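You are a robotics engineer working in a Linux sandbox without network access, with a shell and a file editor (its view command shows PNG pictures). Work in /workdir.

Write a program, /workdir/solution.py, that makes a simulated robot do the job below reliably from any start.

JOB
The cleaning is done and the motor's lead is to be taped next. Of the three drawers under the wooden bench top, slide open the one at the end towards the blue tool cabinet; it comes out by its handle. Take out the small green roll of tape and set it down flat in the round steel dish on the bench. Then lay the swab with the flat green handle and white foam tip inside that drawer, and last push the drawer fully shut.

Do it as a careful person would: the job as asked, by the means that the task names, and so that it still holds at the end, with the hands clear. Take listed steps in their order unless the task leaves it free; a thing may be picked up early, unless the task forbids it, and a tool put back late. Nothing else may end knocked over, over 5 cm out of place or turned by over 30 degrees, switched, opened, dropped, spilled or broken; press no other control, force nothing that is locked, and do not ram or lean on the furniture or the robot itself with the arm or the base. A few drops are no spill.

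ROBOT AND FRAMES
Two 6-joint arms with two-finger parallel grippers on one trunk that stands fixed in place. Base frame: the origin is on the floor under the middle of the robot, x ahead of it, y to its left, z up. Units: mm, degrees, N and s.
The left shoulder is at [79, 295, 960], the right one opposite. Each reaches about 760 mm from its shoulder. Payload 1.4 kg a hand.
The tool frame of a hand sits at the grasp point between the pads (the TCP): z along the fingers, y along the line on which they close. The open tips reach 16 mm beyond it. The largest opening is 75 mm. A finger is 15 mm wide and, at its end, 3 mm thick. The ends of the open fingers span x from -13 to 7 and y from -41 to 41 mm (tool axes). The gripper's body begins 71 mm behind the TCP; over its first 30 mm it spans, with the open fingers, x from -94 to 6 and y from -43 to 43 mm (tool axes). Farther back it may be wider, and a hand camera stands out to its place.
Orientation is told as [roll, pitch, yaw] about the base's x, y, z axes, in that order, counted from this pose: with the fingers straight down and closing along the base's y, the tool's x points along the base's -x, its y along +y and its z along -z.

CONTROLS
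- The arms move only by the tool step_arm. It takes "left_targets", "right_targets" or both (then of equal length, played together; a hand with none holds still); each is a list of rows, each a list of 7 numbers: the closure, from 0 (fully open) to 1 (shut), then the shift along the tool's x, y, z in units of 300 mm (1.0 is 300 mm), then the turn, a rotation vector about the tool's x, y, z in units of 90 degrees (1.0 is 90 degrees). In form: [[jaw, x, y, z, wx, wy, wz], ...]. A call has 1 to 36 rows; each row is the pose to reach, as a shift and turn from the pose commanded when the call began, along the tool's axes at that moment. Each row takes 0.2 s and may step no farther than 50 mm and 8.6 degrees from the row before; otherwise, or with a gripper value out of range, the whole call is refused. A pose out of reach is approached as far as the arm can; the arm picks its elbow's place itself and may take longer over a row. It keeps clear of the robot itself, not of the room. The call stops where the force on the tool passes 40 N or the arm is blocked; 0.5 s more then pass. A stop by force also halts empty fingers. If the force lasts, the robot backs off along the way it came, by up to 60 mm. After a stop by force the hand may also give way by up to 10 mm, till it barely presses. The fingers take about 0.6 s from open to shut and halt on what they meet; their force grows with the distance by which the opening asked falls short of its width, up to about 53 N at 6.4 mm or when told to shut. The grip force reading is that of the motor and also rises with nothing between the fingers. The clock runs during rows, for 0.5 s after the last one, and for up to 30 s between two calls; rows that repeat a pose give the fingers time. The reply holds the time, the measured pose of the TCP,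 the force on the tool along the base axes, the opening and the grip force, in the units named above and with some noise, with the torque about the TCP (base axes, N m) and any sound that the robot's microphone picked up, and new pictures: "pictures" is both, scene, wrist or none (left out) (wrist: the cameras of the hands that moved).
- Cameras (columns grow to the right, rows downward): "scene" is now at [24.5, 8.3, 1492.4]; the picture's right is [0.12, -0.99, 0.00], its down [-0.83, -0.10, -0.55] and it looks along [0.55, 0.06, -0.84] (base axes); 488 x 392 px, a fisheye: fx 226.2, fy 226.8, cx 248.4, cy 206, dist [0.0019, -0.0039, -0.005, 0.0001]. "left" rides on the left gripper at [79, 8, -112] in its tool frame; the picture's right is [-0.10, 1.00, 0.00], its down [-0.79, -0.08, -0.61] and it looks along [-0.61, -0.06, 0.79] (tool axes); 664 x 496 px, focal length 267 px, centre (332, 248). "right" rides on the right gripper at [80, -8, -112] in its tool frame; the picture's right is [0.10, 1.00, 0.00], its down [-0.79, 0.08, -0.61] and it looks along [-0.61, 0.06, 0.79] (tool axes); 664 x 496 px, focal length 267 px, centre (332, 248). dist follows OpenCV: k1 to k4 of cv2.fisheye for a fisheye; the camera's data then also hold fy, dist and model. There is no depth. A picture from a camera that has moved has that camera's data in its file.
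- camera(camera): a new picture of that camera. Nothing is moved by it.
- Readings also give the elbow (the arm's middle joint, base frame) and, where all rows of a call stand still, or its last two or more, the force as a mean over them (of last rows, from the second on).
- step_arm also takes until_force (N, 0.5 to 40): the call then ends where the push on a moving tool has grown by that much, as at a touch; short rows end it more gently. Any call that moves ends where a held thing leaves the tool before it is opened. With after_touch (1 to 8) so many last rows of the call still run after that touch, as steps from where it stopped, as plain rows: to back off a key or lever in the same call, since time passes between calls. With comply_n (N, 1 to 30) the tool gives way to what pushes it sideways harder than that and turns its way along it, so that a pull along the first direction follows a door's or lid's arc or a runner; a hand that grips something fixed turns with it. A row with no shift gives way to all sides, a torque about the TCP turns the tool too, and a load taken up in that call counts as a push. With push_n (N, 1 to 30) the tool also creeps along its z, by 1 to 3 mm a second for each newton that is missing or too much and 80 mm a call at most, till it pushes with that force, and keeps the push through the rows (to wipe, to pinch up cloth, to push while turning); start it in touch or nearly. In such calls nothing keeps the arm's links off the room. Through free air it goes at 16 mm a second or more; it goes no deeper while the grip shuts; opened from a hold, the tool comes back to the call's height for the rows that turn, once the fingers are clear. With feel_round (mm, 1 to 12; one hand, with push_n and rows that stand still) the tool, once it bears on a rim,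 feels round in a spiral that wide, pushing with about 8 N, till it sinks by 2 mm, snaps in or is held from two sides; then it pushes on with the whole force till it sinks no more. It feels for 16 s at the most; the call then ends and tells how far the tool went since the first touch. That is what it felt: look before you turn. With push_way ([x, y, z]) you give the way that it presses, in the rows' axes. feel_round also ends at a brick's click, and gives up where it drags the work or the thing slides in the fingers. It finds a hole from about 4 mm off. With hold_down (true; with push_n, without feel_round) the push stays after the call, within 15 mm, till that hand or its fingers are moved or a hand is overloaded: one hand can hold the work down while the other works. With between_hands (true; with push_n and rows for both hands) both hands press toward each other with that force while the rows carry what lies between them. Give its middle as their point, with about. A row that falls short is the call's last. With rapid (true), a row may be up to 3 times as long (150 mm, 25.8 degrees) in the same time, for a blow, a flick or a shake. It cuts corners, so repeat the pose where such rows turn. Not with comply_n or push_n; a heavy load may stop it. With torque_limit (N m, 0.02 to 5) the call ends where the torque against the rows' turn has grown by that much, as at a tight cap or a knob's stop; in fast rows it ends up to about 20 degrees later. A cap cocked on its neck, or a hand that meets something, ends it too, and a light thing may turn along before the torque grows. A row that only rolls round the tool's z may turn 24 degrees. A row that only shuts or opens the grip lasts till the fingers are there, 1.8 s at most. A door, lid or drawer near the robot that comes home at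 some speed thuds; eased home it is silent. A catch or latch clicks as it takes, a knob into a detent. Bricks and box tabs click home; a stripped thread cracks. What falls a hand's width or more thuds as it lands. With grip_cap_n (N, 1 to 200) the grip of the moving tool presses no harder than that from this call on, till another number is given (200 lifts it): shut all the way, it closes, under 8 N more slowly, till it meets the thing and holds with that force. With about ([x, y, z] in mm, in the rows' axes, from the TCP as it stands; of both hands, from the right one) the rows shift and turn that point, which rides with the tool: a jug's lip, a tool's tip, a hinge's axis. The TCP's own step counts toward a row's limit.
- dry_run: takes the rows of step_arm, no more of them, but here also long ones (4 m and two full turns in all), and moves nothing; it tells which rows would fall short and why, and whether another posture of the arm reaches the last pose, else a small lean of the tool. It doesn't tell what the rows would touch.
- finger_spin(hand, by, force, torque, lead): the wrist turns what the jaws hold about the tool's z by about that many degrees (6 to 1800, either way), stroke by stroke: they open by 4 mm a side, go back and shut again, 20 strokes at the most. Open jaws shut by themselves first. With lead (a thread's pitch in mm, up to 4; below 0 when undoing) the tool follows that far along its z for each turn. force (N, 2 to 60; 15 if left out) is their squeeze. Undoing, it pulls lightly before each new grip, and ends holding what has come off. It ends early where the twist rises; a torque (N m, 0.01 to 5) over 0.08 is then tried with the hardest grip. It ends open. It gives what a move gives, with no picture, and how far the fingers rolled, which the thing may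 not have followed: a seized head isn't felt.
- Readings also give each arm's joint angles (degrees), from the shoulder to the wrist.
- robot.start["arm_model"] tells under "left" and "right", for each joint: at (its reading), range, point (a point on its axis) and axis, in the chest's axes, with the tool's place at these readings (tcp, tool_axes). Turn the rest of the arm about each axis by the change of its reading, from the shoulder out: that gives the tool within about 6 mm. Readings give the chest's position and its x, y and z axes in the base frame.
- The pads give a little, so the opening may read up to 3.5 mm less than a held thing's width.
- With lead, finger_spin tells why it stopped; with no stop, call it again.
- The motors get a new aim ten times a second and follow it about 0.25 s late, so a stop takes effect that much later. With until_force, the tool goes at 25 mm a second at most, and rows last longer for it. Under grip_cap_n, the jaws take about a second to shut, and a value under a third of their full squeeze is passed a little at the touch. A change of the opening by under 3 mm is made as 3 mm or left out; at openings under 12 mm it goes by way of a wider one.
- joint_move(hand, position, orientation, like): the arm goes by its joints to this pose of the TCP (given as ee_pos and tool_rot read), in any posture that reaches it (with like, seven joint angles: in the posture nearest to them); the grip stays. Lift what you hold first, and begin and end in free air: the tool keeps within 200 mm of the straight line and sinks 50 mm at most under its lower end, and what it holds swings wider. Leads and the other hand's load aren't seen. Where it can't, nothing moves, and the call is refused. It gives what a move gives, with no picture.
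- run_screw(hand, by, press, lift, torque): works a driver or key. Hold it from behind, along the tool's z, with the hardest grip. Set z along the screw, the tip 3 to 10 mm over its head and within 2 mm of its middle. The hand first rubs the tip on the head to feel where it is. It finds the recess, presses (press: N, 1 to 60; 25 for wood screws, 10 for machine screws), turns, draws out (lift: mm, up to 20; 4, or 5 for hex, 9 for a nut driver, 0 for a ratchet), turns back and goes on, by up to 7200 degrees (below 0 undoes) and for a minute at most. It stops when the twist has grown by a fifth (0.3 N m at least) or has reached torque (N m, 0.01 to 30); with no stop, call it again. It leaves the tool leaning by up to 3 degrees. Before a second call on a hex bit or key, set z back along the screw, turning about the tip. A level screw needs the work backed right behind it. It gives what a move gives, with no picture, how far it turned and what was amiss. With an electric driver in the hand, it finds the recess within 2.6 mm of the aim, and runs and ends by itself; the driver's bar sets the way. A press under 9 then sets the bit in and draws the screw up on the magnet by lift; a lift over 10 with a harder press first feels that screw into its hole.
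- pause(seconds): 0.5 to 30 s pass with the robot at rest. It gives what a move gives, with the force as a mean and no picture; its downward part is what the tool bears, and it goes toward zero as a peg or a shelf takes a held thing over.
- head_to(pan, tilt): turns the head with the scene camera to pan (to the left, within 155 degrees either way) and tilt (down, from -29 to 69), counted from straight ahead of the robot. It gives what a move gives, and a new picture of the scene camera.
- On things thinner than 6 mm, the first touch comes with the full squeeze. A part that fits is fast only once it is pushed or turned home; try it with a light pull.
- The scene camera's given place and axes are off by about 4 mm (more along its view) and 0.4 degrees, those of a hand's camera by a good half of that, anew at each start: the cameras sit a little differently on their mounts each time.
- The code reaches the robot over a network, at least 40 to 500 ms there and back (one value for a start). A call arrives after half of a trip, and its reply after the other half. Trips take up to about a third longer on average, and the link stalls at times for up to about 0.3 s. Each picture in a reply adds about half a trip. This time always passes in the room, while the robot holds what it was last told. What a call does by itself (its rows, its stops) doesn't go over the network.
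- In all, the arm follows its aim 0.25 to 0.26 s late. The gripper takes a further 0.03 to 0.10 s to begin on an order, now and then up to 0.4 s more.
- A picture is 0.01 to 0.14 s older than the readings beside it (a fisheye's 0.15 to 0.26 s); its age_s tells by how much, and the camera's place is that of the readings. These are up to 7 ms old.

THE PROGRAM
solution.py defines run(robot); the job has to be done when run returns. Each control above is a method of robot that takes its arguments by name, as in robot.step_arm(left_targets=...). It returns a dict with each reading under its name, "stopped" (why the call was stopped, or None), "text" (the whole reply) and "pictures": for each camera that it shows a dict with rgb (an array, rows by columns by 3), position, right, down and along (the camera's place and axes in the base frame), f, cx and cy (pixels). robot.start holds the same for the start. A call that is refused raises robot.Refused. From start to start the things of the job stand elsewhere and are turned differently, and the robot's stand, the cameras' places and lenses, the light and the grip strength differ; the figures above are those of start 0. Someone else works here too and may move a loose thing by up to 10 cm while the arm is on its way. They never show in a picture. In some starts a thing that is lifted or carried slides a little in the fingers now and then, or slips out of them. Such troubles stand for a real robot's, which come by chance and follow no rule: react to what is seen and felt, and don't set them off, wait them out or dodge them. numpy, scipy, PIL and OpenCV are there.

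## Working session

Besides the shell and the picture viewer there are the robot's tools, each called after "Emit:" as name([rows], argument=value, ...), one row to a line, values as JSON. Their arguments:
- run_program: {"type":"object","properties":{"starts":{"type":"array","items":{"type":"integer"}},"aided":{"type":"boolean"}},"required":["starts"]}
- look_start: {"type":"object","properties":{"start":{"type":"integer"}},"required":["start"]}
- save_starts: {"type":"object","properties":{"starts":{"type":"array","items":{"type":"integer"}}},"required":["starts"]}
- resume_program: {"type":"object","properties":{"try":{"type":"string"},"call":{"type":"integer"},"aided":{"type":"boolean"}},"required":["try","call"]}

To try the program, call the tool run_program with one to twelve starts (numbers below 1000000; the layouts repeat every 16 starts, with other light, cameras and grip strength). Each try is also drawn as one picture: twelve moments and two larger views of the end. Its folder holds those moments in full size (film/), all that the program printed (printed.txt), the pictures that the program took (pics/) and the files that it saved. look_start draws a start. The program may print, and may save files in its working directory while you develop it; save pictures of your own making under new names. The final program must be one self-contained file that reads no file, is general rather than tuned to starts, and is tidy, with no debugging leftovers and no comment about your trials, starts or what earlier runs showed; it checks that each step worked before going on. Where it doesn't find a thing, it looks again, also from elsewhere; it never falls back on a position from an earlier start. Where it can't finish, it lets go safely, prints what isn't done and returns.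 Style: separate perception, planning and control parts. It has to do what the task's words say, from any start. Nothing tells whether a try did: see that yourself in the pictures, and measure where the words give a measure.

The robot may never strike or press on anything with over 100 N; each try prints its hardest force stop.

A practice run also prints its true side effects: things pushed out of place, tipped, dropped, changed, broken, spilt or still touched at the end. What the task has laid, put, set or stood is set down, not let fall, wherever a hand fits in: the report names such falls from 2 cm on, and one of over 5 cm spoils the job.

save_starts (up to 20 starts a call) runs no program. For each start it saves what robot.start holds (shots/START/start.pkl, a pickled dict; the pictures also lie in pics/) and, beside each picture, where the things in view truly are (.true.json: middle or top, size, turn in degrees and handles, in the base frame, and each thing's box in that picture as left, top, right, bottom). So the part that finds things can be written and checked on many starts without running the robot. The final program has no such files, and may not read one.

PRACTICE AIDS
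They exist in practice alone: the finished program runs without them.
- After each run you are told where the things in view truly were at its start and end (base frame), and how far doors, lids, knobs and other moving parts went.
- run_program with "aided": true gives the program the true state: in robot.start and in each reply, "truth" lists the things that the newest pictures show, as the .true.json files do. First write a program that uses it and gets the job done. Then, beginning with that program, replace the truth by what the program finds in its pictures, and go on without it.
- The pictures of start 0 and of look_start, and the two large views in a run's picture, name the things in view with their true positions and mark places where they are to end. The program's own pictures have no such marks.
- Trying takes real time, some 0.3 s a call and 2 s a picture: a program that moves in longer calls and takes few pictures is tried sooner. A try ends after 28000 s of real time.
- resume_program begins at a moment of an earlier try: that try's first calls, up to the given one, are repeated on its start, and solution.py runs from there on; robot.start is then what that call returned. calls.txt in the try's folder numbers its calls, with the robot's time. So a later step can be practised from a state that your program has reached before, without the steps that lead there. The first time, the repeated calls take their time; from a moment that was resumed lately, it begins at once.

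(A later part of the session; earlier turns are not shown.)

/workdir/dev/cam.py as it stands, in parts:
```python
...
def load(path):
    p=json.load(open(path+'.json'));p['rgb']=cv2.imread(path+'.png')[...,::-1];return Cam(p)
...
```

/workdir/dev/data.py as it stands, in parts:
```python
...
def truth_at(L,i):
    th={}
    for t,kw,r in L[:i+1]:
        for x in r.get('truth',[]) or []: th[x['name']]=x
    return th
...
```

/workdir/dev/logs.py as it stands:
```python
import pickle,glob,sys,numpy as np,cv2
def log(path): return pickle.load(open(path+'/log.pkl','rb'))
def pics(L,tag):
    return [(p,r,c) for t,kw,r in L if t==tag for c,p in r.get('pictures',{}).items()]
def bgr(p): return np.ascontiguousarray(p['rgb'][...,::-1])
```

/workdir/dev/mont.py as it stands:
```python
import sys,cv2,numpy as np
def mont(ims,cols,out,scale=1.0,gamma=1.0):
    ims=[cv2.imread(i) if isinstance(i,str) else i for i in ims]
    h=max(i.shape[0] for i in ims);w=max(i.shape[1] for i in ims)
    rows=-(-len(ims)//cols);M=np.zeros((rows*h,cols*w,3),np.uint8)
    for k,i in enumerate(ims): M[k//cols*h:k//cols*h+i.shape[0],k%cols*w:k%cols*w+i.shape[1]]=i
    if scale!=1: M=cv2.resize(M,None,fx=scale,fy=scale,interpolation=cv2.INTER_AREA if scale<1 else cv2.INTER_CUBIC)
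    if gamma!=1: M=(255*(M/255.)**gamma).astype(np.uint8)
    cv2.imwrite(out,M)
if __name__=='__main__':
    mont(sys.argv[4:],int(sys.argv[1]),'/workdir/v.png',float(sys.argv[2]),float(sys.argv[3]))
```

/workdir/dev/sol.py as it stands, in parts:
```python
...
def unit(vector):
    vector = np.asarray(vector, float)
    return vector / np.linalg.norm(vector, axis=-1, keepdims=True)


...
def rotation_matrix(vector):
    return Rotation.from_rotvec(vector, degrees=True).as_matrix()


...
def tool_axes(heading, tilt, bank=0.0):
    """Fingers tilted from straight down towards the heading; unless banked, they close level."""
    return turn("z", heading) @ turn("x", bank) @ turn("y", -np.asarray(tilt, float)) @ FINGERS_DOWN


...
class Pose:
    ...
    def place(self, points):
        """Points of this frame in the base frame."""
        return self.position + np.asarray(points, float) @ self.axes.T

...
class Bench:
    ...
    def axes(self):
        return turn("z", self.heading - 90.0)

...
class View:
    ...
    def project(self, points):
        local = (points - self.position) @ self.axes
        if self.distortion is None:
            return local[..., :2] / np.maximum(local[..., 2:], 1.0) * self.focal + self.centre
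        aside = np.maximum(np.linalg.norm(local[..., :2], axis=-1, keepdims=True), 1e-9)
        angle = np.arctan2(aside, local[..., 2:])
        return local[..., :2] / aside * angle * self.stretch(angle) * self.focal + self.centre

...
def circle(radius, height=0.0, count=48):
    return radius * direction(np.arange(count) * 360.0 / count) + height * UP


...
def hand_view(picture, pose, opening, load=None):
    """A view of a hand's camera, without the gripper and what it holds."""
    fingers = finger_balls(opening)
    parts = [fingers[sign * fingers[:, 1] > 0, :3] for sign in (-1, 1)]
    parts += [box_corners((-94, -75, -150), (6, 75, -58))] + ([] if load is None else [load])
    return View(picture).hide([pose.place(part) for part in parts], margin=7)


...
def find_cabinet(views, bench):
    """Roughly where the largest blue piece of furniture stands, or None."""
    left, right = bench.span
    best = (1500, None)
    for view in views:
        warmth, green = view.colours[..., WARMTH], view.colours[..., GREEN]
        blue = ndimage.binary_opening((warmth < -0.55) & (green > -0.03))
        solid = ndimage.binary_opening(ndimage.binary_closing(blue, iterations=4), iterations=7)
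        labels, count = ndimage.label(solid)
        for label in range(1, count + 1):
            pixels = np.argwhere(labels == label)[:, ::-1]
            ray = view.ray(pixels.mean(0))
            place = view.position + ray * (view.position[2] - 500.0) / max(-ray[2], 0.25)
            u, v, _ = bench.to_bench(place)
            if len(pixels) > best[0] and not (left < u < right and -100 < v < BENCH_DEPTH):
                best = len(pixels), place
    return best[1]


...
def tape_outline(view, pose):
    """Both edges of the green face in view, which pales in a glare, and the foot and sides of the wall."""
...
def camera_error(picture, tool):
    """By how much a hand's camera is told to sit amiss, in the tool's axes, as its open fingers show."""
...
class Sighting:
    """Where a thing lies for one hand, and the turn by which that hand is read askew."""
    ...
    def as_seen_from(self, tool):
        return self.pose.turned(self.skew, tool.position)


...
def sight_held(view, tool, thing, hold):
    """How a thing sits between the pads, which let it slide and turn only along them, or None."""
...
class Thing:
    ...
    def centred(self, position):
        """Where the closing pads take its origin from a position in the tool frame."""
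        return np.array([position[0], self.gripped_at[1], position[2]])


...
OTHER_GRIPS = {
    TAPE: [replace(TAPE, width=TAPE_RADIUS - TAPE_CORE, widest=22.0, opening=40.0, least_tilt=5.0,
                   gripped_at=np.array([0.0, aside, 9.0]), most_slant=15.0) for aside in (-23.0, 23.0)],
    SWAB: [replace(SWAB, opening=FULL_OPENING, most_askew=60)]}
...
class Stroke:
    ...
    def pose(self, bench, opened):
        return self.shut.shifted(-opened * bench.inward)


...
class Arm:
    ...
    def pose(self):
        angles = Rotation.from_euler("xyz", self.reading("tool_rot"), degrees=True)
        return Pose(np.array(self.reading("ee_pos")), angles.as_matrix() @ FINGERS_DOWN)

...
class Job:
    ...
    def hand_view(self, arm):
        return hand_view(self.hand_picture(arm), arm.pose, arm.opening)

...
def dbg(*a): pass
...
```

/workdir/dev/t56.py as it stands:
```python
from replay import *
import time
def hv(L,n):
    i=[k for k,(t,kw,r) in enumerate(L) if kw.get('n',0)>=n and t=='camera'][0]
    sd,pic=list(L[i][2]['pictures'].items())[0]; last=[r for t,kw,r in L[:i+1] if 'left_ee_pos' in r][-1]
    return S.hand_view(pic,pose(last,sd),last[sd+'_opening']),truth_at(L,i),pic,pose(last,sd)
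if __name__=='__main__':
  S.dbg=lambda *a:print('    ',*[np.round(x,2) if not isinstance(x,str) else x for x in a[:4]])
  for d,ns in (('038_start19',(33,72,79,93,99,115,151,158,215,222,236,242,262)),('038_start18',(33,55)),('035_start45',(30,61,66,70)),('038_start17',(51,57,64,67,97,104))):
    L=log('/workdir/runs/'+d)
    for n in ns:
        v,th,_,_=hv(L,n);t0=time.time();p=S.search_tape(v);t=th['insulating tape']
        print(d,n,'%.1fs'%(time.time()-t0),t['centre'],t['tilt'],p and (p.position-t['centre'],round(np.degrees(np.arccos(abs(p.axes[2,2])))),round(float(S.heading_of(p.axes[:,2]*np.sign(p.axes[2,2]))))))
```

```bash
cd /workdir/dev; cat > t59.py <<'E'
from t56 import *
L=log('/workdir/runs/040_start24')
ims=[]
for n in (111,114):
    v,th,pic,tool=hv(L,n)
    t=th['insulating tape'];print(n,tool.position,t['centre'],t['tilt'],(np.array(t['centre'])-tool.position)@tool.axes, 'dish',th['steel parts dish']['centre'])
    im=np.ascontiguousarray(pic['rgb']).copy();im=cv2.resize(im,None,fx=2,fy=2)
    for hold,col in ((S.Pose(np.array([5.6,0,4.6]),S.tool_axes(0,45).T),(255,0,0)),(S.Pose(np.array([7.8,0,20.7]),S.tool_axes(0,56.4).T),(255,255,0))):
        P=S.Pose(tool.place(hold.position),tool.axes@hold.axes)
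        pts,_,_=S.tape_outline(v,P)
        for p in v.project(P.place(pts)): cv2.circle(im,tuple(np.int32(p*2)),2,col,-1)
    ims.append(im[300:900,300:1100])
cv2.imwrite('/workdir/v.png',np.hstack(ims)[...,::-1])
E
python3 t59.py
```

```text
111 [ 745.7 -200.4  925.7] [747.0, -196.0, 903.0] 15 [18.9  4.  12.8] dish [775.0, -199.0, 813.0]
114 [ 747.2 -211.6  885.4] [749.0, -206.0, 862.0] 16 [19.8  3.2 13.5] dish [775.0, -199.0, 813.0]
```

View /workdir/v.png

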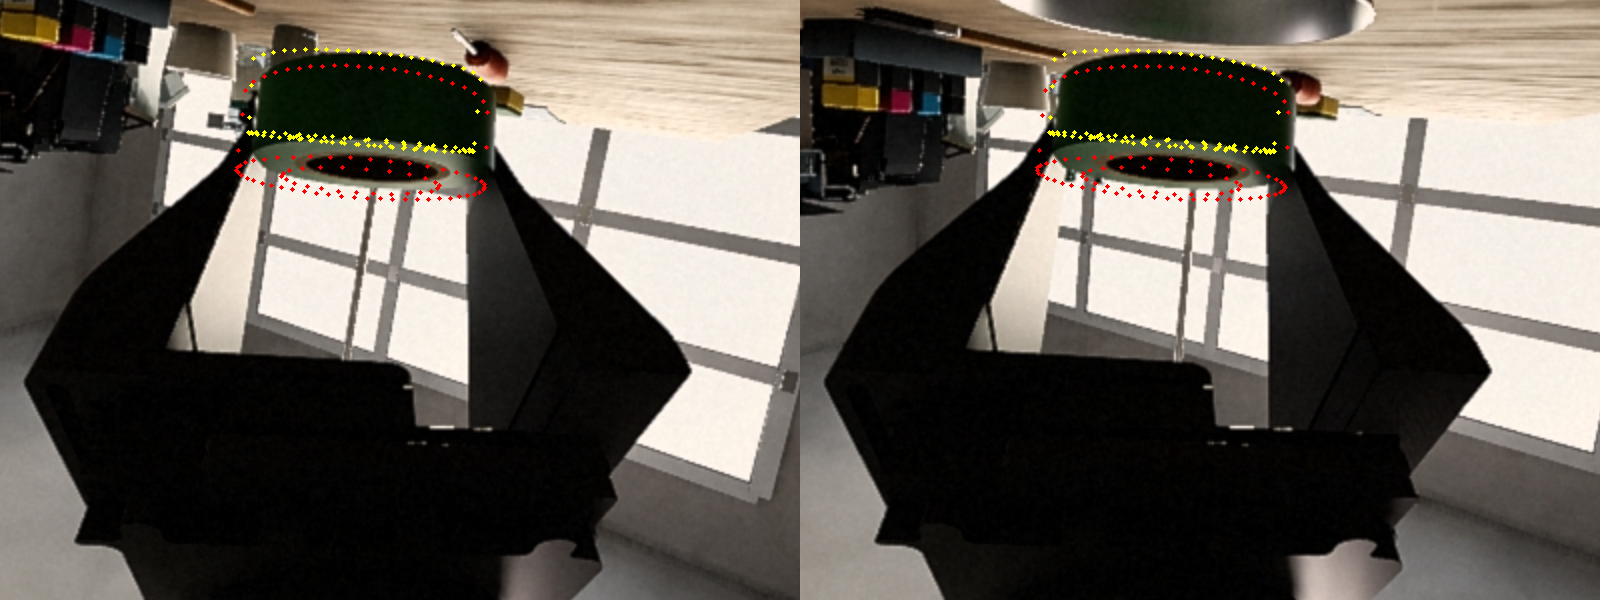

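```bash
cd /workdir/dev; cat data.py | head -50; ls -d /workdir/runs/*/ | sed 's/.*runs.//; s/_.*//' | uniq -c | tr '\n' ' '; grep -l "^DISH (array" /workdir/runs/*/dbg.txt | wc -l; grep -h -m1 "^DISH" /workdir/runs/02[0-9]_start*/dbg.txt | head -5; df -h /workdir | tail -1
```

```text
import sys;sys.path.insert(0,'/workdir/dev')
import glob,numpy as np,cv2
from logs import *
from mont import mont
import sol as S
from scipy.spatial.transform import Rotation
np.set_printoptions(precision=1,suppress=True,linewidth=200)
def runs(pat='00[58]'): return sorted(glob.glob(f'/workdir/runs/{pat}_start*'),key=lambda d:int(d.split('start')[-1]))
def truth_at(L,i):
    th={}
    for t,kw,r in L[:i+1]:
        for x in r.get('truth',[]) or []: th[x['name']]=x
    return th
def shots(L,tag):
    """(picture, truth so far, last readings)"""
    out=[];last=L[0][2]
    for i,(t,kw,r) in enumerate(L):
        if 'left_ee_pos' in r: last=r
        if t==tag:
            for c,p in r.get('pictures',{}).items(): out.append((p,truth_at(L,i),last,c))
    return out
def pose(r,side): return S.Pose(np.array(r[side+'_ee_pos']),Rotation.from_euler('xyz',r[side+'_tool_rot'],degrees=True).as_matrix()@S.FINGERS_DOWN)
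def bench_of(th):
    d=th['right bench drawer'];h=np.array(d['handles'][0]);a=np.array(d['axis']);a/=np.linalg.norm(a);h=h-a*d['now'];h[2]=0
    return S.Bench(h,float(S.heading_of(-a)))
      1 002       1 003       1 004       4 005       1 006       1 007      12 008       1 009       2 010       1 011       8 012       8 013       8 014       1 015      10 016      10 017      12 018      12 019       1 020       1 021      12 022       1 023      12 024      12 025       2 026      10 027       1 028       1 029      12 030      12 031      12 032      12 033       6 034       8 035       6 036      12 037      12 038       6 039      12 040 162
DISH (array([ 2.3, -0.5, 11.5]), array([ 0.4, -8.9, 14.6])) (array([694.1, 357.7, 800.4]), array([-1. , -0.6, -1.3]))
DISH (array([ 3.5, -0.4,  8. ]), array([  0.6, -10.2,  -0.4])) (array([691.9, 345.3, 798.8]), array([ 1.5, -0.3, -0.8]))
DISH (array([-5.1,  2.1, 13.4]), array([-16.3,   2.9, 164.4])) (array([707.6,  63.2, 823.1]), array([-1.6, -6.7, -1.1]))
DISH (array([-0.8,  0.3, 15.7]), array([  4. , -21.2,  30. ])) (array([667.7, -34.7, 794.5]), array([-1.6,  1.3, -1.3]))
DISH (array([3. , 0.3, 5.3]), array([-1.3,  6.7, 14.5])) (array([649.9, 400.3, 812.8]), array([ 0.7, -3.8, -0.1]))
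/dev/vda        252G  9.6G   72G  12% /
```

```bash
cd /workdir/dev; cat > t60.py <<'E'
from replay import *
import pickle,multiprocessing as mp
def nums(s): return [float(x) for x in re.findall(r'-?\d+\.?\d*(?:e-?\d+)?',s)]
def one(d):
    try: lines=open(d+'/dbg.txt').read().split('\n');L=log(d)
    except Exception: return []
    if not L[0][2].get('truth'): return []
    out=[];n=0;take=off=None;err={}
    for l in lines:
        if l.startswith('#'): n=int(l[1:].split()[0])
        elif l.startswith('TAKE'):
            m=re.match(r'TAKE (\S+)/\S+ (\w+) t(\S+) h(\S+)',l)
            take=m and (float(m[1]),m[2],float(m[3]),float(m[4]));k=0
        elif l.startswith('GLIMPSE (') or l.startswith('STAGED'): break
        elif l.startswith('OFFSET'): off=nums(l[l.index('['):])
        elif l.startswith('DISH') and take and off:
            ns=nums(l)
            if l.rstrip().endswith('None'): continue
            i=[k for k,(t,kw,r) in enumerate(L) if kw.get('n',0)<=n and t=='camera'][-1]
            sd,pic=list(L[i][2]['pictures'].items())[0];last=[r for t,kw,r in L[:i+1] if 'left_ee_pos' in r][-1]
            now={x['name']:x for x in L[i][2].get('truth',[])};th=truth_at(L,i)
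            if 'insulating tape' not in now: continue
            tool=pose(last,sd)
            if sd not in err: err[sd]=S.camera_error(L[0][2]['pictures'][sd],pose(L[0][2],sd))
            pic={**{k:v for k,v in pic.items()},'position':np.array(pic['position'])-tool.axes@err[sd]}
            seen=S.Sighting(S.Pose(np.array(ns[-6:-3]),np.eye(3)),S.rotation_matrix(ns[-3:]))
            dish=np.array(th['steel parts dish']['centre'])*[1,1,0]+[0,0,800]
            tape=seen.as_seen_from(tool).place(np.array(th['insulating tape']['centre'])-dish)
            out.append(dict(run=d.split('/')[-1],n=n,k=k,pic=pic,tool=tool,opening=last[sd+'_opening'],take=take,off=off,true=(tape-tool.position)@tool.axes,tilt=th['insulating tape']['tilt'],seen=seen,logged=ns[:3] if len(ns)==12 else None));k+=1
    return out
D=sum(mp.Pool(2).map(one,sorted(glob.glob('/workdir/runs/0[234]*_start*')),1),[])
pickle.dump(D,open('/tmp/held.pkl','wb'));print(len(D))
E
export OMP_NUM_THREADS=1; time python3 t60.py
cat > t61.py <<'E'
from replay import *
import pickle,multiprocessing as mp
D=pickle.load(open('/tmp/held.pkl','rb'))
def prior(x):
    thing=[t for t in (S.TAPE,*S.OTHER_GRIPS[S.TAPE]) if t.gripped_at[1]==x['take'][0]][0]
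    return thing,S.Pose(thing.centred(np.array(x['off'])),S.tool_axes(x['take'][3],x['take'][2]).T)
def one(x):
    thing,h=prior(x);r=S.sight_held(S.hand_view(x['pic'],x['tool'],x['opening']),x['tool'],thing,h)
    return h,r
if __name__=='__main__':
    R=mp.Pool(2).map(one,D,4);rows=[]
    for x,(h,r) in zip(D,R):
        ax=x['tool'].axes
        e0=ax@(h.position-x['true']);e1=ax@((r or h).position-x['true'])
        sl=np.degrees(np.arccos(abs((x['seen'].skew.T@ax@(r or h).axes)[2,2])))
        tl=min(x['tilt'],180-x['tilt'])
        rows.append((x['take'][2],np.hypot(*e0[:2]),abs(e0[2]),np.hypot(*e1[:2]),abs(e1[2]),r is None,abs(sl-tl)))
        if max(rows[-1][1:5])>9: print(x['run'],x['n'],x['take'],'prior',h.position,'fit',r and r.position,'true',x['true'],'slant',round(sl),tl)
    rows=np.array(rows)
    for lo,hi in ((-30,0),(5,20),(25,30),(35,35),(40,40),(45,45),(50,65)):
        s=rows[(rows[:,0]>=lo)&(rows[:,0]<=hi)]
        if len(s): print(lo,hi,len(s),'mean',s[:,1:].mean(0).round(1),'max',s[:,1:].max(0).round(1))
E
time python3 t61.py
```

```text
58
real	0m12.346s
user	0m14.721s
sys	0m3.202s
multiprocessing.pool.RemoteTraceback: 
"""
Traceback (most recent call last):
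  File "/workdir/dev/t61.py", line 8, in one
    thing,h=prior(x);r=S.sight_held(S.hand_view(x['pic'],x['tool'],x['opening']),x['tool'],thing,h)
            ~~~~~^^^
  File "/workdir/dev/t61.py", line 5, in prior
    thing=[t for t in (S.TAPE,*S.OTHER_GRIPS[S.TAPE]) if t.gripped_at[1]==x['take'][0]][0]
          ~~~~~~~~~~~~~~~~~~~~~~~~~~~~~~~~~~~~~~~~~~~~~~~~~~~~~~~~~~~~~~~~~~~~~~~~~~~~~^^^
IndexError: list index out of range
"""

The above exception was the direct cause of the following exception:

Traceback (most recent call last):
  File "/workdir/dev/t61.py", line 11, in <module>
    R=mp.Pool(2).map(one,D,4);rows=[]
IndexError: list index out of range

real	0m19.331s
user	0m35.821s
sys	0m0.558s
```

```bash
cd /workdir/dev; python3 - <<'E'
s=open('t60.py').read()
s=s.replace("    if not L[0][2].get('truth'): return []\n","")
s=s.replace("            if 'insulating tape' not in now: continue\n","            has='insulating tape' in th\n")
s=s.replace("""            dish=np.array(th['steel parts dish']['centre'])*[1,1,0]+[0,0,800]
            tape=seen.as_seen_from(tool).place(np.array(th['insulating tape']['centre'])-dish)
""","""            dish=has and np.array(th['steel parts dish']['centre'])*[1,1,0]+[0,0,800]
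            tape=seen.as_seen_from(tool).place(np.array(th['insulating tape']['centre'])-dish) if has else np.full(3,np.nan)
            if has and np.linalg.norm(tape-tool.position)>50: tape=np.full(3,np.nan)
""").replace("tilt=th['insulating tape']['tilt']","tilt=th['insulating tape']['tilt'] if has else np.nan")
s=s.replace("""m=re.match(r'TAKE (\\S+)/\\S+ (\\w+) t(\\S+) h(\\S+)',l)""","""m=re.match(r'TAKE (?:(\\S+)/\\S+ )?(\\w+) t(\\S+) h(\\S+)',l)""").replace("float(m[1])","float(m[1] or 0)")
open('t60.py','w').write(s)
s=open('t61.py').read()
s=s.replace("thing=[t for t in (S.TAPE,*S.OTHER_GRIPS[S.TAPE]) if t.gripped_at[1]==x['take'][0]][0]","thing=S.TAPE if x['opening']>40 else min(S.OTHER_GRIPS[S.TAPE],key=lambda t:abs(t.gripped_at[1]-x['off'][1]))")
s=s.replace("abs(sl-tl)))","abs(sl-tl),np.linalg.norm((r or h).position-h.position)))").replace("if max(rows[-1][1:5])>9:","if np.nanmax([*rows[-1][1:5],rows[-1][-1]])>8:").replace("s[:,1:].mean(0)","np.nanmean(s[:,1:],0)").replace("s[:,1:].max(0)","np.nanmax(s[:,1:],0)")
open('t61.py','w').write(s)
E
export OMP_NUM_THREADS=1; python3 t60.py; time python3 t61.py
```

```text
185
022_start129 44 (0.0, 'left', 35.0, 90.0) prior [-3.2  0.   8. ] fit [-8.7 -0.2 18.8] true [-1.   3.1  8.7] slant 4 4
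022_start129 47 (0.0, 'left', 35.0, 90.0) prior [-3.2  0.   8. ] fit [-8.3 -0.  17.8] true [-2.   1.9 11.6] slant 8 9
022_start133 128 (0.0, 'right', 20.0, -225.0) prior [ 4.1  0.  12.4] fit [-2.3 -0.  24.8] true [ 2.8 -5.5 17.3] slant 15 14
022_start133 131 (0.0, 'right', 20.0, -225.0) prior [ 4.1  0.  12.4] fit [-2.9 -0.1 25.3] true [ 2.6 -6.  16.8] slant 12 12
022_start134 45 (0.0, 'left', -5.0, 60.0) prior [-0.9  0.   6.4] fit [-2.9  0.3 14.5] true [-6.2  5.6  4.8] slant 9 4
022_start134 82 (0.0, 'left', 20.0, 90.0) prior [1.9 0.  9.4] fit [-2.5  0.6 15.3] true [-1.1  0.5  6.2] slant 9 11
022_start143 90 (0.0, 'right', 50.0, 0.0) prior [ 1.3  0.  10.2] fit [-0.7 -0.1 17.5] true [5.2 0.7 7.6] slant 1 2
022_start143 93 (0.0, 'right', 50.0, 0.0) prior [ 1.3  0.  10.2] fit [-0.6 -0.3 17. ] true [5.1 0.7 6.2] slant 1 2
024_start133 52 (0.0, 'right', 40.0, -255.0) prior [4.  0.  5.6] fit [ 2.4  0.4 22.6] true [5.1 0.1 7.5] slant 20 6
024_start152 93 (0.0, 'right', 50.0, 30.0) prior [3.5 0.  9.2] fit [-0.7 -0.3 14.1] true [ 5.3 -1.2  3.8] slant 7 7
024_start152 96 (0.0, 'right', 50.0, 30.0) prior [3.5 0.  9.2] fit [-0.5  0.3 13.9] true [ 6.3 -0.6  2.8] slant 6 6
024_start155 81 (0.0, 'right', 45.0, 15.0) prior [-1.3  0.   9. ] fit [-1.4 -0.4 19.4] true [ 0.6 -0.3  8.7] slant 11 2
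024_start159 104 (0.0, 'right', 50.0, 0.0) prior [-0.4  0.   9.9] fit [-2.7 -0.7 19. ] true [ 2.2 -0.6  8.8] slant 2 3
024_start159 109 (0.0, 'right', 50.0, 0.0) prior [-0.4  0.   9.9] fit [-3.  -0.5 19.5] true [ 1.5 -1.3 10. ] slant 1 4
027_start143 89 (0.0, 'right', 50.0, 15.0) prior [4.1 0.  5.1] fit [ 1.5 -0.2 12.5] true [ 8.3 -1.7  3. ] slant 1 1
027_start143 93 (0.0, 'right', 50.0, 15.0) prior [4.1 0.  5.1] fit [ 1.7  0.4 12. ] true [ 7.  -0.6  3.9] slant 1 1
027_start216 81 (0.0, 'right', 45.0, 0.0) prior [0.7 0.  7.5] fit [ 0.9 -0.3 18.9] true [ 5.  -1.   5.8] slant 6 12
027_start216 86 (0.0, 'right', 45.0, 0.0) prior [0.7 0.  7.5] fit [ 0.1 -0.4 19.7] true [ 4.8 -1.3  5.5] slant 5 12
027_start216 94 (0.0, 'right', 45.0, 0.0) prior [0.7 0.  7.5] fit [ 0.9 -0.4 18.5] true [ 5.1 -1.4  6.1] slant 6 11
027_start216 97 (0.0, 'right', 45.0, 0.0) prior [0.7 0.  7.5] fit [ 0.4 -0.  19.5] true [ 4.6 -2.3  8.3] slant 5 12
031_start232 86 (0.0, 'right', 50.0, 30.0) prior [ 3.6  0.  10.1] fit [ 3.1 -0.2 11.4] true [7.2 0.1 3.2] slant 6 8
031_start239 83 (0.0, 'right', 50.0, 30.0) prior [2.  0.  9.3] fit [ 3.  -0.6 12.6] true [ 8.8 -1.3  3.7] slant 1 1
031_start239 88 (0.0, 'right', 50.0, 30.0) prior [2.  0.  9.3] fit [ 3.7 -0.2 11.3] true [ 8.1 -0.8  3.2] slant 0 2
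031_start241 49 (0.0, 'left', 25.0, 75.0) prior [-2.7  0.   9.7] fit [-5.1 -0.8 15.2] true [-0.2  0.6  8.6] slant 20 19
031_start242 46 (0.0, 'right', 20.0, 90.0) prior [-0.2  0.   8.6] fit [ 3.6  0.2 19.5] true [ 6.3  1.8 15.3] slant 31 29
031_start242 49 (0.0, 'right', 20.0, 90.0) prior [-0.2  0.   8.6] fit [ 7.6  0.5 23.3] true [11.4  0.5 19.3] slant 30 28
032_start216 78 (0.0, 'right', 50.0, 30.0) prior [2.1 0.  8.3] fit [ 1.4 -0.2 12. ] true [ 6.2 -1.8  3.5] slant 7 8
032_start216 82 (0.0, 'right', 50.0, 30.0) prior [2.1 0.  8.3] fit [ 1.3 -0.1 12.4] true [ 6.6 -0.6  2.8] slant 7 8
032_start239 92 (0.0, 'right', 50.0, 30.0) prior [ 0.9  0.  10.4] fit [-0.9 -0.8 15.9] true [ 5.1 -1.8  5.7] slant 1 3
032_start239 95 (0.0, 'right', 50.0, 30.0) prior [ 0.9  0.  10.4] fit [-1.6 -0.6 16.6] true [ 4.6 -1.2  5.6] slant 1 4
032_start241 49 (0.0, 'left', 25.0, 75.0) prior [-2.1  0.   8.7] fit [-4.6 -1.  15.1] true [-0.   0.4  7.9] slant 21 19
032_start242 77 (0.0, 'right', 20.0, 90.0) prior [-1.6  0.   8.9] fit [ 2.2 -0.7 21.5] true [ 6.2  0.6 15.9] slant 27 25
032_start242 83 (0.0, 'right', 20.0, 90.0) prior [-1.6  0.   8.9] fit [ 1.3 -0.6 23.1] true [ 6.8  0.9 15.4] slant 27 26
034_start21 47 (24.5, 'right', 35.0, 90.0) prior [ 4.5 23.   5.3] fit [-0.  23.2 12.7] true [ 4.2 20.9  5.9] slant 1 1
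034_start23 88 (-24.5, 'left', 40.0, -30.0) prior [  5.8 -23.    4.2] fit [  0.8 -22.5  11.6] true [  3.9 -21.    8.4] slant 4 4
034_start23 92 (-24.5, 'left', 40.0, -30.0) prior [  5.8 -23.    4.2] fit [  1.  -21.4  11. ] true [  3.9 -20.9   8.5] slant 2 3
034_start27 82 (24.5, 'right', 45.0, 15.0) prior [ 2.4 23.   8.3] fit [-0.1 23.1 14.1] true [ 5.7 20.4  7.4] slant 10 8
038_start18 80 (0.0, 'right', 35.0, 45.0) prior [1. 0. 3.] fit None true [-6.   2.3  8.4] slant 9 28
038_start18 83 (0.0, 'right', 35.0, 45.0) prior [1. 0. 3.] fit None true [-6.4 -0.9  7.4] slant 13 29
038_start21 77 (0.0, 'right', 40.0, -255.0) prior [ 6.4  0.  14.2] fit [ 2.   0.6 22.1] true [ 6.4 -0.1 14.2] slant 3 5
038_start24 81 (0.0, 'right', 45.0, 15.0) prior [3.9 0.  5. ] fit [ 6.2 -0.7 15.8] true [ 9.2 -0.2  0.4] slant 6 13
038_start24 87 (0.0, 'right', 45.0, 15.0) prior [3.9 0.  5. ] fit [ 6.6 -0.7 15.2] true [ 9.9 -0.2  0.4] slant 3 13
038_start27 77 (0.0, 'right', 45.0, 15.0) prior [0.3 0.  9.8] fit [-0.1  0.3 20.3] true [ 4.3 -0.9  6.6] slant 10 2
038_start27 80 (0.0, 'right', 45.0, 15.0) prior [0.3 0.  9.8] fit [ 1.3  0.4 18.1] true [ 4.4 -1.5  7.5] slant 11 2
038_start28 69 (0.0, 'right', 35.0, 75.0) prior [-1.3  0.  11.2] fit [-4.9  0.4 18.1] true [ 0.8 -0.8 12.1] slant 6 5
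040_start17 75 (-23.0, 'left', 50.0, -30.0) prior [  4.4 -23.    1.7] fit [  0.4 -22.6  10.9] true [  2.9 -20.8   8. ] slant 12 11
040_start17 78 (-23.0, 'left', 50.0, -30.0) prior [  4.4 -23.    1.7] fit [  1.1 -22.6  10.6] true [  3.6 -22.2   7.9] slant 16 16
040_start24 111 (0.0, 'right', 45.0, 30.0) prior [5.6 0.  4.6] fit [ 7.8 -0.  20.6] true [ 9.5 -0.1  2.5] slant 6 15
040_start24 114 (0.0, 'right', 45.0, 30.0) prior [5.6 0.  4.6] fit [ 5.3  0.1 10.1] true [10.4  0.2  3.2] slant 16 16
040_start24 122 (0.0, 'right', 45.0, 30.0) prior [5.6 0.  4.6] fit [ 7.8 -0.2 20.3] true [10.3 -0.7  2.2] slant 6 15
040_start24 125 (0.0, 'right', 45.0, 30.0) prior [5.6 0.  4.6] fit [ 8.  -0.1 20.1] true [10.5 -0.   3.1] slant 2 16
040_start24 133 (0.0, 'right', 45.0, 30.0) prior [5.6 0.  4.6] fit [ 7.7 -0.  20.1] true [10.2 -0.5  2.2] slant 5 15
040_start24 139 (0.0, 'right', 45.0, 30.0) prior [5.6 0.  4.6] fit [ 7.3 -0.4 20.8] true [10.2 -0.4  3.3] slant 3 15
040_start24 147 (0.0, 'right', 45.0, 30.0) prior [5.6 0.  4.6] fit [ 7.5  0.2 20.4] true [10.3 -0.4  2.5] slant 5 13
040_start24 150 (0.0, 'right', 45.0, 30.0) prior [5.6 0.  4.6] fit [ 7.7 -0.1 19.9] true [10.1  0.6  3.1] slant 2 15
040_start30 76 (0.0, 'right', 25.0, -225.0) prior [ 1.   0.  11.2] fit [-5.7 -0.3 18.4] true [-0.6  0.8 12.4] slant 21 18
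040_start31 80 (0.0, 'right', 50.0, 15.0) prior [-0.2  0.   9.4] fit [-1.9 -0.5 17.2] true [ 4.3 -2.1  7.2] slant 1 2
040_start31 83 (0.0, 'right', 50.0, 15.0) prior [-0.2  0.   9.4] fit [-2.6 -0.4 17.9] true [ 4.3 -1.1  6.4] slant 1 3
040_start45 77 (0.0, 'right', 25.0, 75.0) prior [2.9 0.  8.5] fit [-1.3 -0.5 13.8] true [ 4.2 -2.   7.4] slant 3 2
-30 0 4 mean [5.3 1.9 4.4 4.6 0.  2.9 5.9] max [7.7 3.5 6.3 9.7 0.  5.  8.3]
5 20 22 mean [2.3 3.  5.2 2.1 0.  1.  6.6] max [ 7.  15.6 11.1  8.3  0.   2.2 16.6]
25 30 27 mean [2.5 1.2 5.  1.1 0.  0.9 4.7] max [6.4 2.8 8.6 3.7 0.  2.9 9.9]
35 35 44 mean [2.7 2.4 4.9 0.8 0.  1.3 5. ] max [ 9.1  6.9 13.1  2.9  1.  19.2 12.1]
40 40 28 mean [2.9 1.5 4.5 1.5 0.  0.9 5. ] max [ 7.9  3.8 11.2 10.5  0.  13.7 17.1]
45 45 28 mean [ 3.6  2.2 10.1  3.2  0.   5.7  9.5] max [ 6.8  4.  17.2  7.   0.  14.  16.3]
50 65 32 mean [4.7 1.7 8.  0.6 0.  1.2 5.2] max [ 8.5  3.7 13.5  1.7  0.   3.2 10. ]
real	1m8.844s
user	2m10.332s
sys	0m1.791s
```

```bash
cd /workdir/dev; cat > t62.py <<'E'
from t61 import *
want=[('022_start129',44),('022_start134',82),('024_start133',52),('024_start159',104),('031_start242',46),('038_start28',69),('040_start30',76),('034_start21',47),('038_start18',80)]
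ims=[]
for x in D:
    if (x['run'],x['n']) not in want: continue
    h,r=one(x);v=S.hand_view(x['pic'],x['tool'],x['opening']);tool=x['tool']
    im=np.ascontiguousarray(x['pic']['rgb']).copy();im[np.isnan(v.colours[...,0])]//=2;im=cv2.resize((255*(im/255.)**0.7).astype('uint8'),None,fx=3,fy=3)
    for hold,col in ((h,(255,0,0)),(r,(255,255,0))):
        if hold is None: continue
        P=S.Pose(tool.place(hold.position),tool.axes@hold.axes)
        pts,_,_=S.tape_outline(v,P)
        for p in v.project(P.place(pts)): cv2.circle(im,tuple(np.int32(p*3+1)),1,col,-1)
    c=np.int32(v.project(tool.place(h.position))*3);im=np.ascontiguousarray(im[c[1]-190:c[1]+190,c[0]-260:c[0]+260])
    cv2.putText(im,f"{x['run']} t{x['take'][2]}",(5,20),0,0.6,(0,255,255),2);ims.append(im)
cv2.imwrite('/workdir/v.png',np.vstack([np.hstack(ims[i:i+3]) for i in (0,3,6)])[...,::-1])
E
python3 t62.py
```

```text
(no output)
```

View /workdir/v.png

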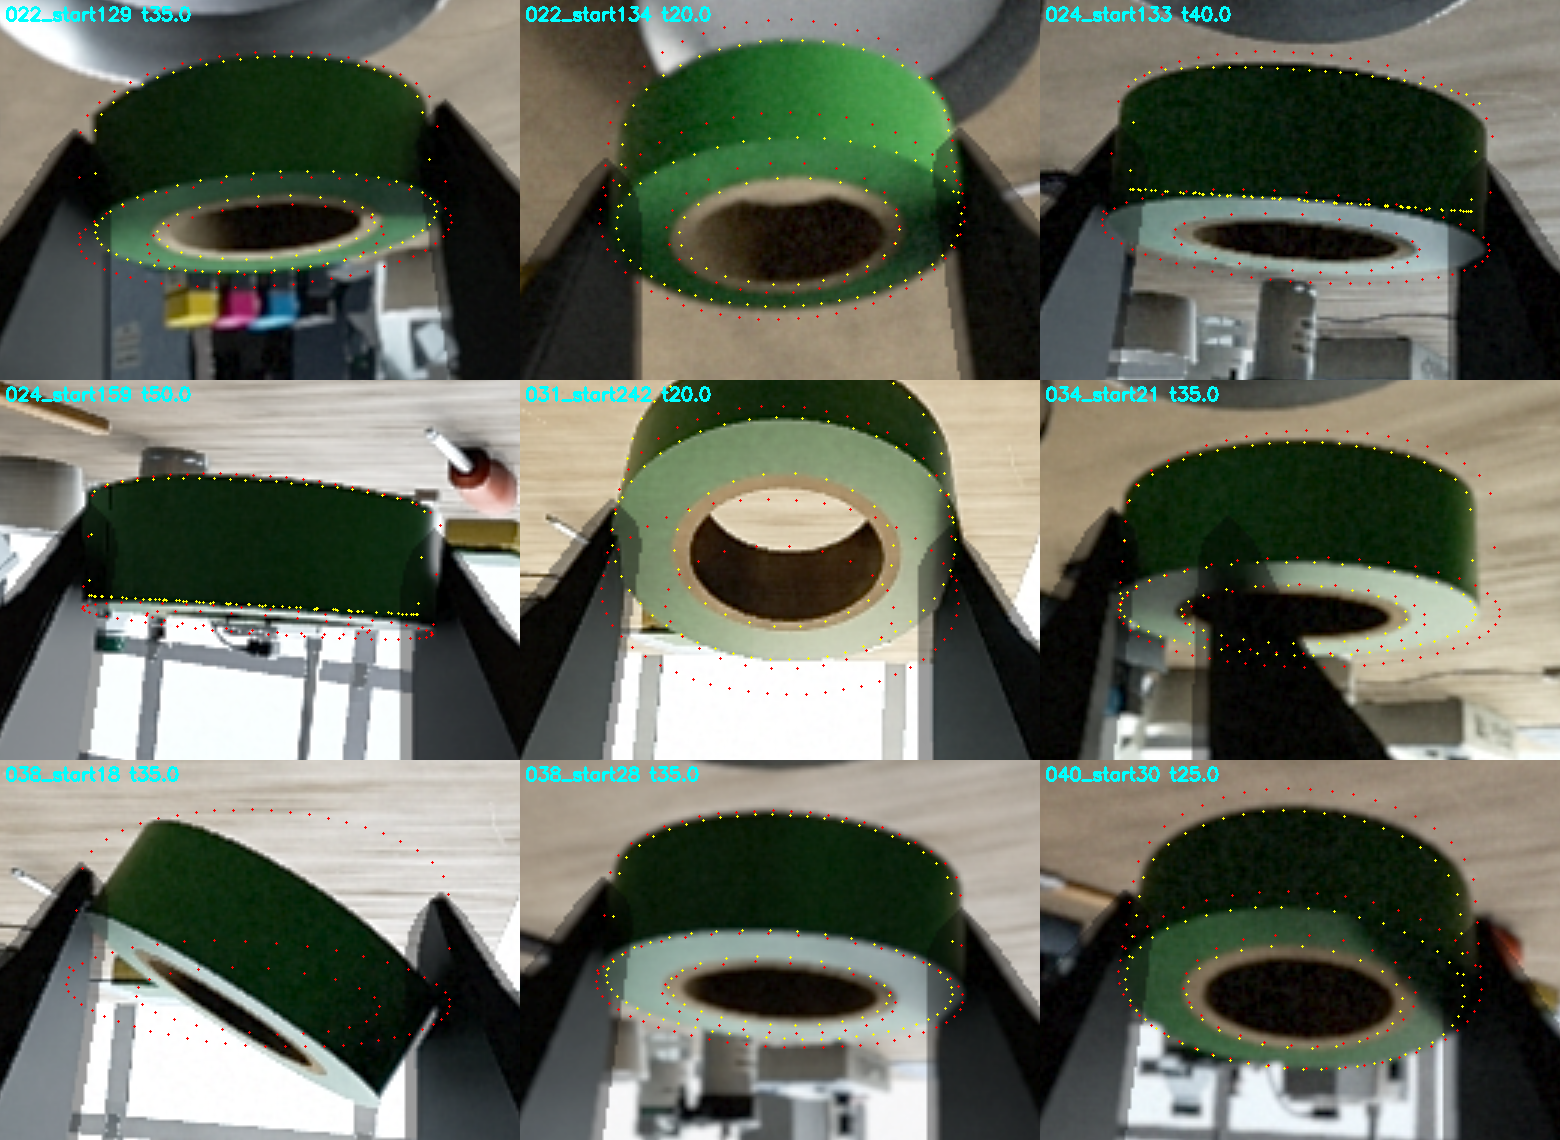

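```bash
cd /workdir/dev; cat > t63.py <<'E'
from replay import *
for d in ('040_start24','040_start16','040_start31','039_start18'):
    L=log('/workdir/runs/'+d);th=truth_at(L,len(L))
    for k in ('insulating tape','steel parts dish','foam swab'): print(d,{a:b for a,b in th[k].items() if a in('name','size','centre','top')})
    print('f',[ (p['f'],p['cx'],p['cy']) for c,p in L[0][2]['pictures'].items()])
E
python3 t63.py; grep -h "o=5[5-9]\.\|o=6[0-2]\." /workdir/runs/040_*/dbg.txt | grep CAP | sed 's/.*o=/o=/' | head -30
```

```text
040_start24 {'name': 'insulating tape', 'centre': [796.0, -197.0, 813.0], 'size': [62.0, 62.0, 19.0]}
040_start24 {'name': 'steel parts dish', 'centre': [810.0, -194.0, 813.0], 'size': [112.0, 109.0, 27.0]}
040_start24 {'name': 'foam swab', 'centre': [609.0, -177.0, 674.0], 'size': [125.0, 20.0, 14.0]}
f [(226.2, 248.4, 206.0), (266.9, 332.0, 248.0), (266.9, 332.0, 248.0)]
040_start16 {'name': 'insulating tape', 'centre': [692.0, 348.0, 813.0], 'size': [62.0, 62.0, 19.0]}
040_start16 {'name': 'steel parts dish', 'centre': [692.0, 347.0, 813.0], 'size': [112.0, 109.0, 27.0]}
040_start16 {'name': 'foam swab', 'centre': [752.0, 157.0, 674.0], 'size': [125.0, 20.0, 14.0]}
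f [(226.2, 248.4, 206.0), (266.9, 332.0, 248.0), (266.9, 332.0, 248.0)]
040_start31 {'name': 'insulating tape', 'centre': [740.0, -113.0, 813.0], 'size': [62.0, 62.0, 19.0]}
040_start31 {'name': 'steel parts dish', 'centre': [747.0, -111.0, 813.0], 'size': [112.0, 109.0, 27.0]}
040_start31 {'name': 'foam swab', 'centre': [571.0, -146.0, 677.0], 'size': [125.0, 20.0, 14.0]}
f [(226.2, 248.4, 206.0), (266.9, 332.0, 248.0), (266.9, 332.0, 248.0)]
039_start18 {'name': 'insulating tape', 'centre': [657.0, -36.0, 813.0], 'size': [62.0, 62.0, 19.0]}
039_start18 {'name': 'steel parts dish', 'centre': [663.0, -33.0, 813.0], 'size': [112.0, 109.0, 27.0]}
039_start18 {'name': 'foam swab', 'centre': [588.0, -116.0, 674.0], 'size': [125.0, 20.0, 14.0]}
f [(226.2, 248.4, 206.0), (266.9, 332.0, 248.0), (266.9, 332.0, 248.0)]
```

```bash
cd /workdir/dev; grep -h LYING /workdir/runs/0[34]*/dbg.txt | sed 's/LYING//; s/[][]/ /g' | awk '{print $3}' | sort -n | awk '{a[NR]=$1} END{print NR, a[int(NR*.1)],a[int(NR*.5)],a[int(NR*.9)]}'
cat > t64.py <<'E'
from t61 import *
R=mp.Pool(2).map(one,D,4);rows=[]
for x,(h,r) in zip(D,R):
    if r is None: continue
    cam=(np.array(x['pic']['position'])-x['tool'].position)@x['tool'].axes
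    elev=(cam-r.position)@r.axes[:,2]-9.5
    d=[np.linalg.norm(p-cam) for p in (r.position,h.position,x['true'])]
    ray=S.unit(h.position-cam);ac=np.array([ray[2],0,-ray[0]])
    rows.append((x['take'][2],elev,d[0],d[1]/d[0],d[2]/d[0],(r.position-x['true'])@ac,(h.position-x['true'])@ac,(r.position-h.position)@ac,*(cam-[79,8 if x['take'][1]=='left' else -8,-112])))
rows=np.array(rows);np.set_printoptions(precision=3)
for lo,hi in ((-50,5),(5,25),(25,45),(45,70),(70,200)):
    s=rows[(rows[:,1]>=lo)&(rows[:,1]<hi)]
    print(lo,hi,len(s),'med',np.nanmedian(s,0),'\n      sd',np.nanstd(s,0))
E
OMP_NUM_THREADS=1 python3 t64.py
```

```text
68 12.6 13.5 14.2
-50 5 46 med [ 50.     -0.016 148.488   0.954   0.923   1.075  -1.91    2.934   0.772  -0.196  -0.356] 
      sd [2.7   0.475 5.65  0.032 0.03  2.634 1.115 3.333 1.465 1.769 2.953]
5 25 11 med [ 45.     16.72  143.769   0.997   0.988  -0.598  -1.942   1.237   0.593  -1.903   0.025] 
      sd [3.083 3.638 6.398 0.024 0.024 0.395 0.973 0.853 1.14  1.646 1.06 ]
25 45 65 med [ 35.     38.999 144.379   0.977   0.968  -0.475  -2.002   1.319   0.528  -0.43    0.801] 
      sd [2.925 5.99  3.675 0.021 0.013 0.656 1.451 1.554 1.731 1.512 2.695]
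45 70 35 med [ 30.     54.562 147.914   0.974   0.973  -0.378  -1.948   1.536   1.211   0.307   2.076] 
      sd [6.094 8.163 4.708 0.018 0.013 0.646 2.203 2.215 1.638 1.377 2.17 ]
70 200 26 med [ 20.     80.071 150.045   0.973   0.968  -0.206  -0.964   0.883   1.293   0.138   0.883] 
      sd [ 8.177 15.564  5.449  0.023  0.015  2.234  4.636  4.063  2.499  1.701  2.281]
```

```bash
cd /workdir/dev; cat > t65.py <<'E'
from t61 import *
good=[x for x in D if x['take'][2]<=35 and x['k']==0 and x['run']>'027'][:24]
def trial(a):
    Rr,core,H=a
    S.TAPE_RADIUS,S.TAPE_CORE,S.TAPE_HEIGHT=Rr,core,H
    S.TAPE_SOLID=np.vstack([S.circle(Rr,s*H/2) for s in (-1,1)])
    ms=[];S.dbg=lambda *a:ms.append((a[2],a[3]))
    rat=[]
    for x in good:
        h,r=one(x)
        if r is None: continue
        cam=(np.array(x['pic']['position'])-x['tool'].position)@x['tool'].axes
        rat.append(np.linalg.norm(x['true']-cam)/np.linalg.norm(r.position-cam))
    return a,np.round(np.mean(ms,0),3).tolist(),round(float(np.nanmedian(rat)),3)
for r in mp.Pool(2).map(trial,[(31,20,19),(30,20,19),(30,19.4,19),(30,19,19),(30,19.4,18.4),(30,19.4,18),(30,20,18),(30,18.5,18.4)],1): print(r)
E
OMP_NUM_THREADS=1 python3 t65.py
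```

```text
((31, 20, 19), [0.648, 0.883], 0.967)
((30, 20, 19), [0.664, 0.904], 0.987)
((30, 19.4, 19), [0.631, 0.861], 0.985)
((30, 19, 19), [0.596, 0.816], 0.984)
((30, 19.4, 18.4), [0.646, 0.878], 0.997)
((30, 19.4, 18), [0.66, 0.896], 1.003)
((30, 20, 18), [0.673, 0.912], 1.005)
((30, 18.5, 18.4), [0.568, 0.776], 0.992)
```

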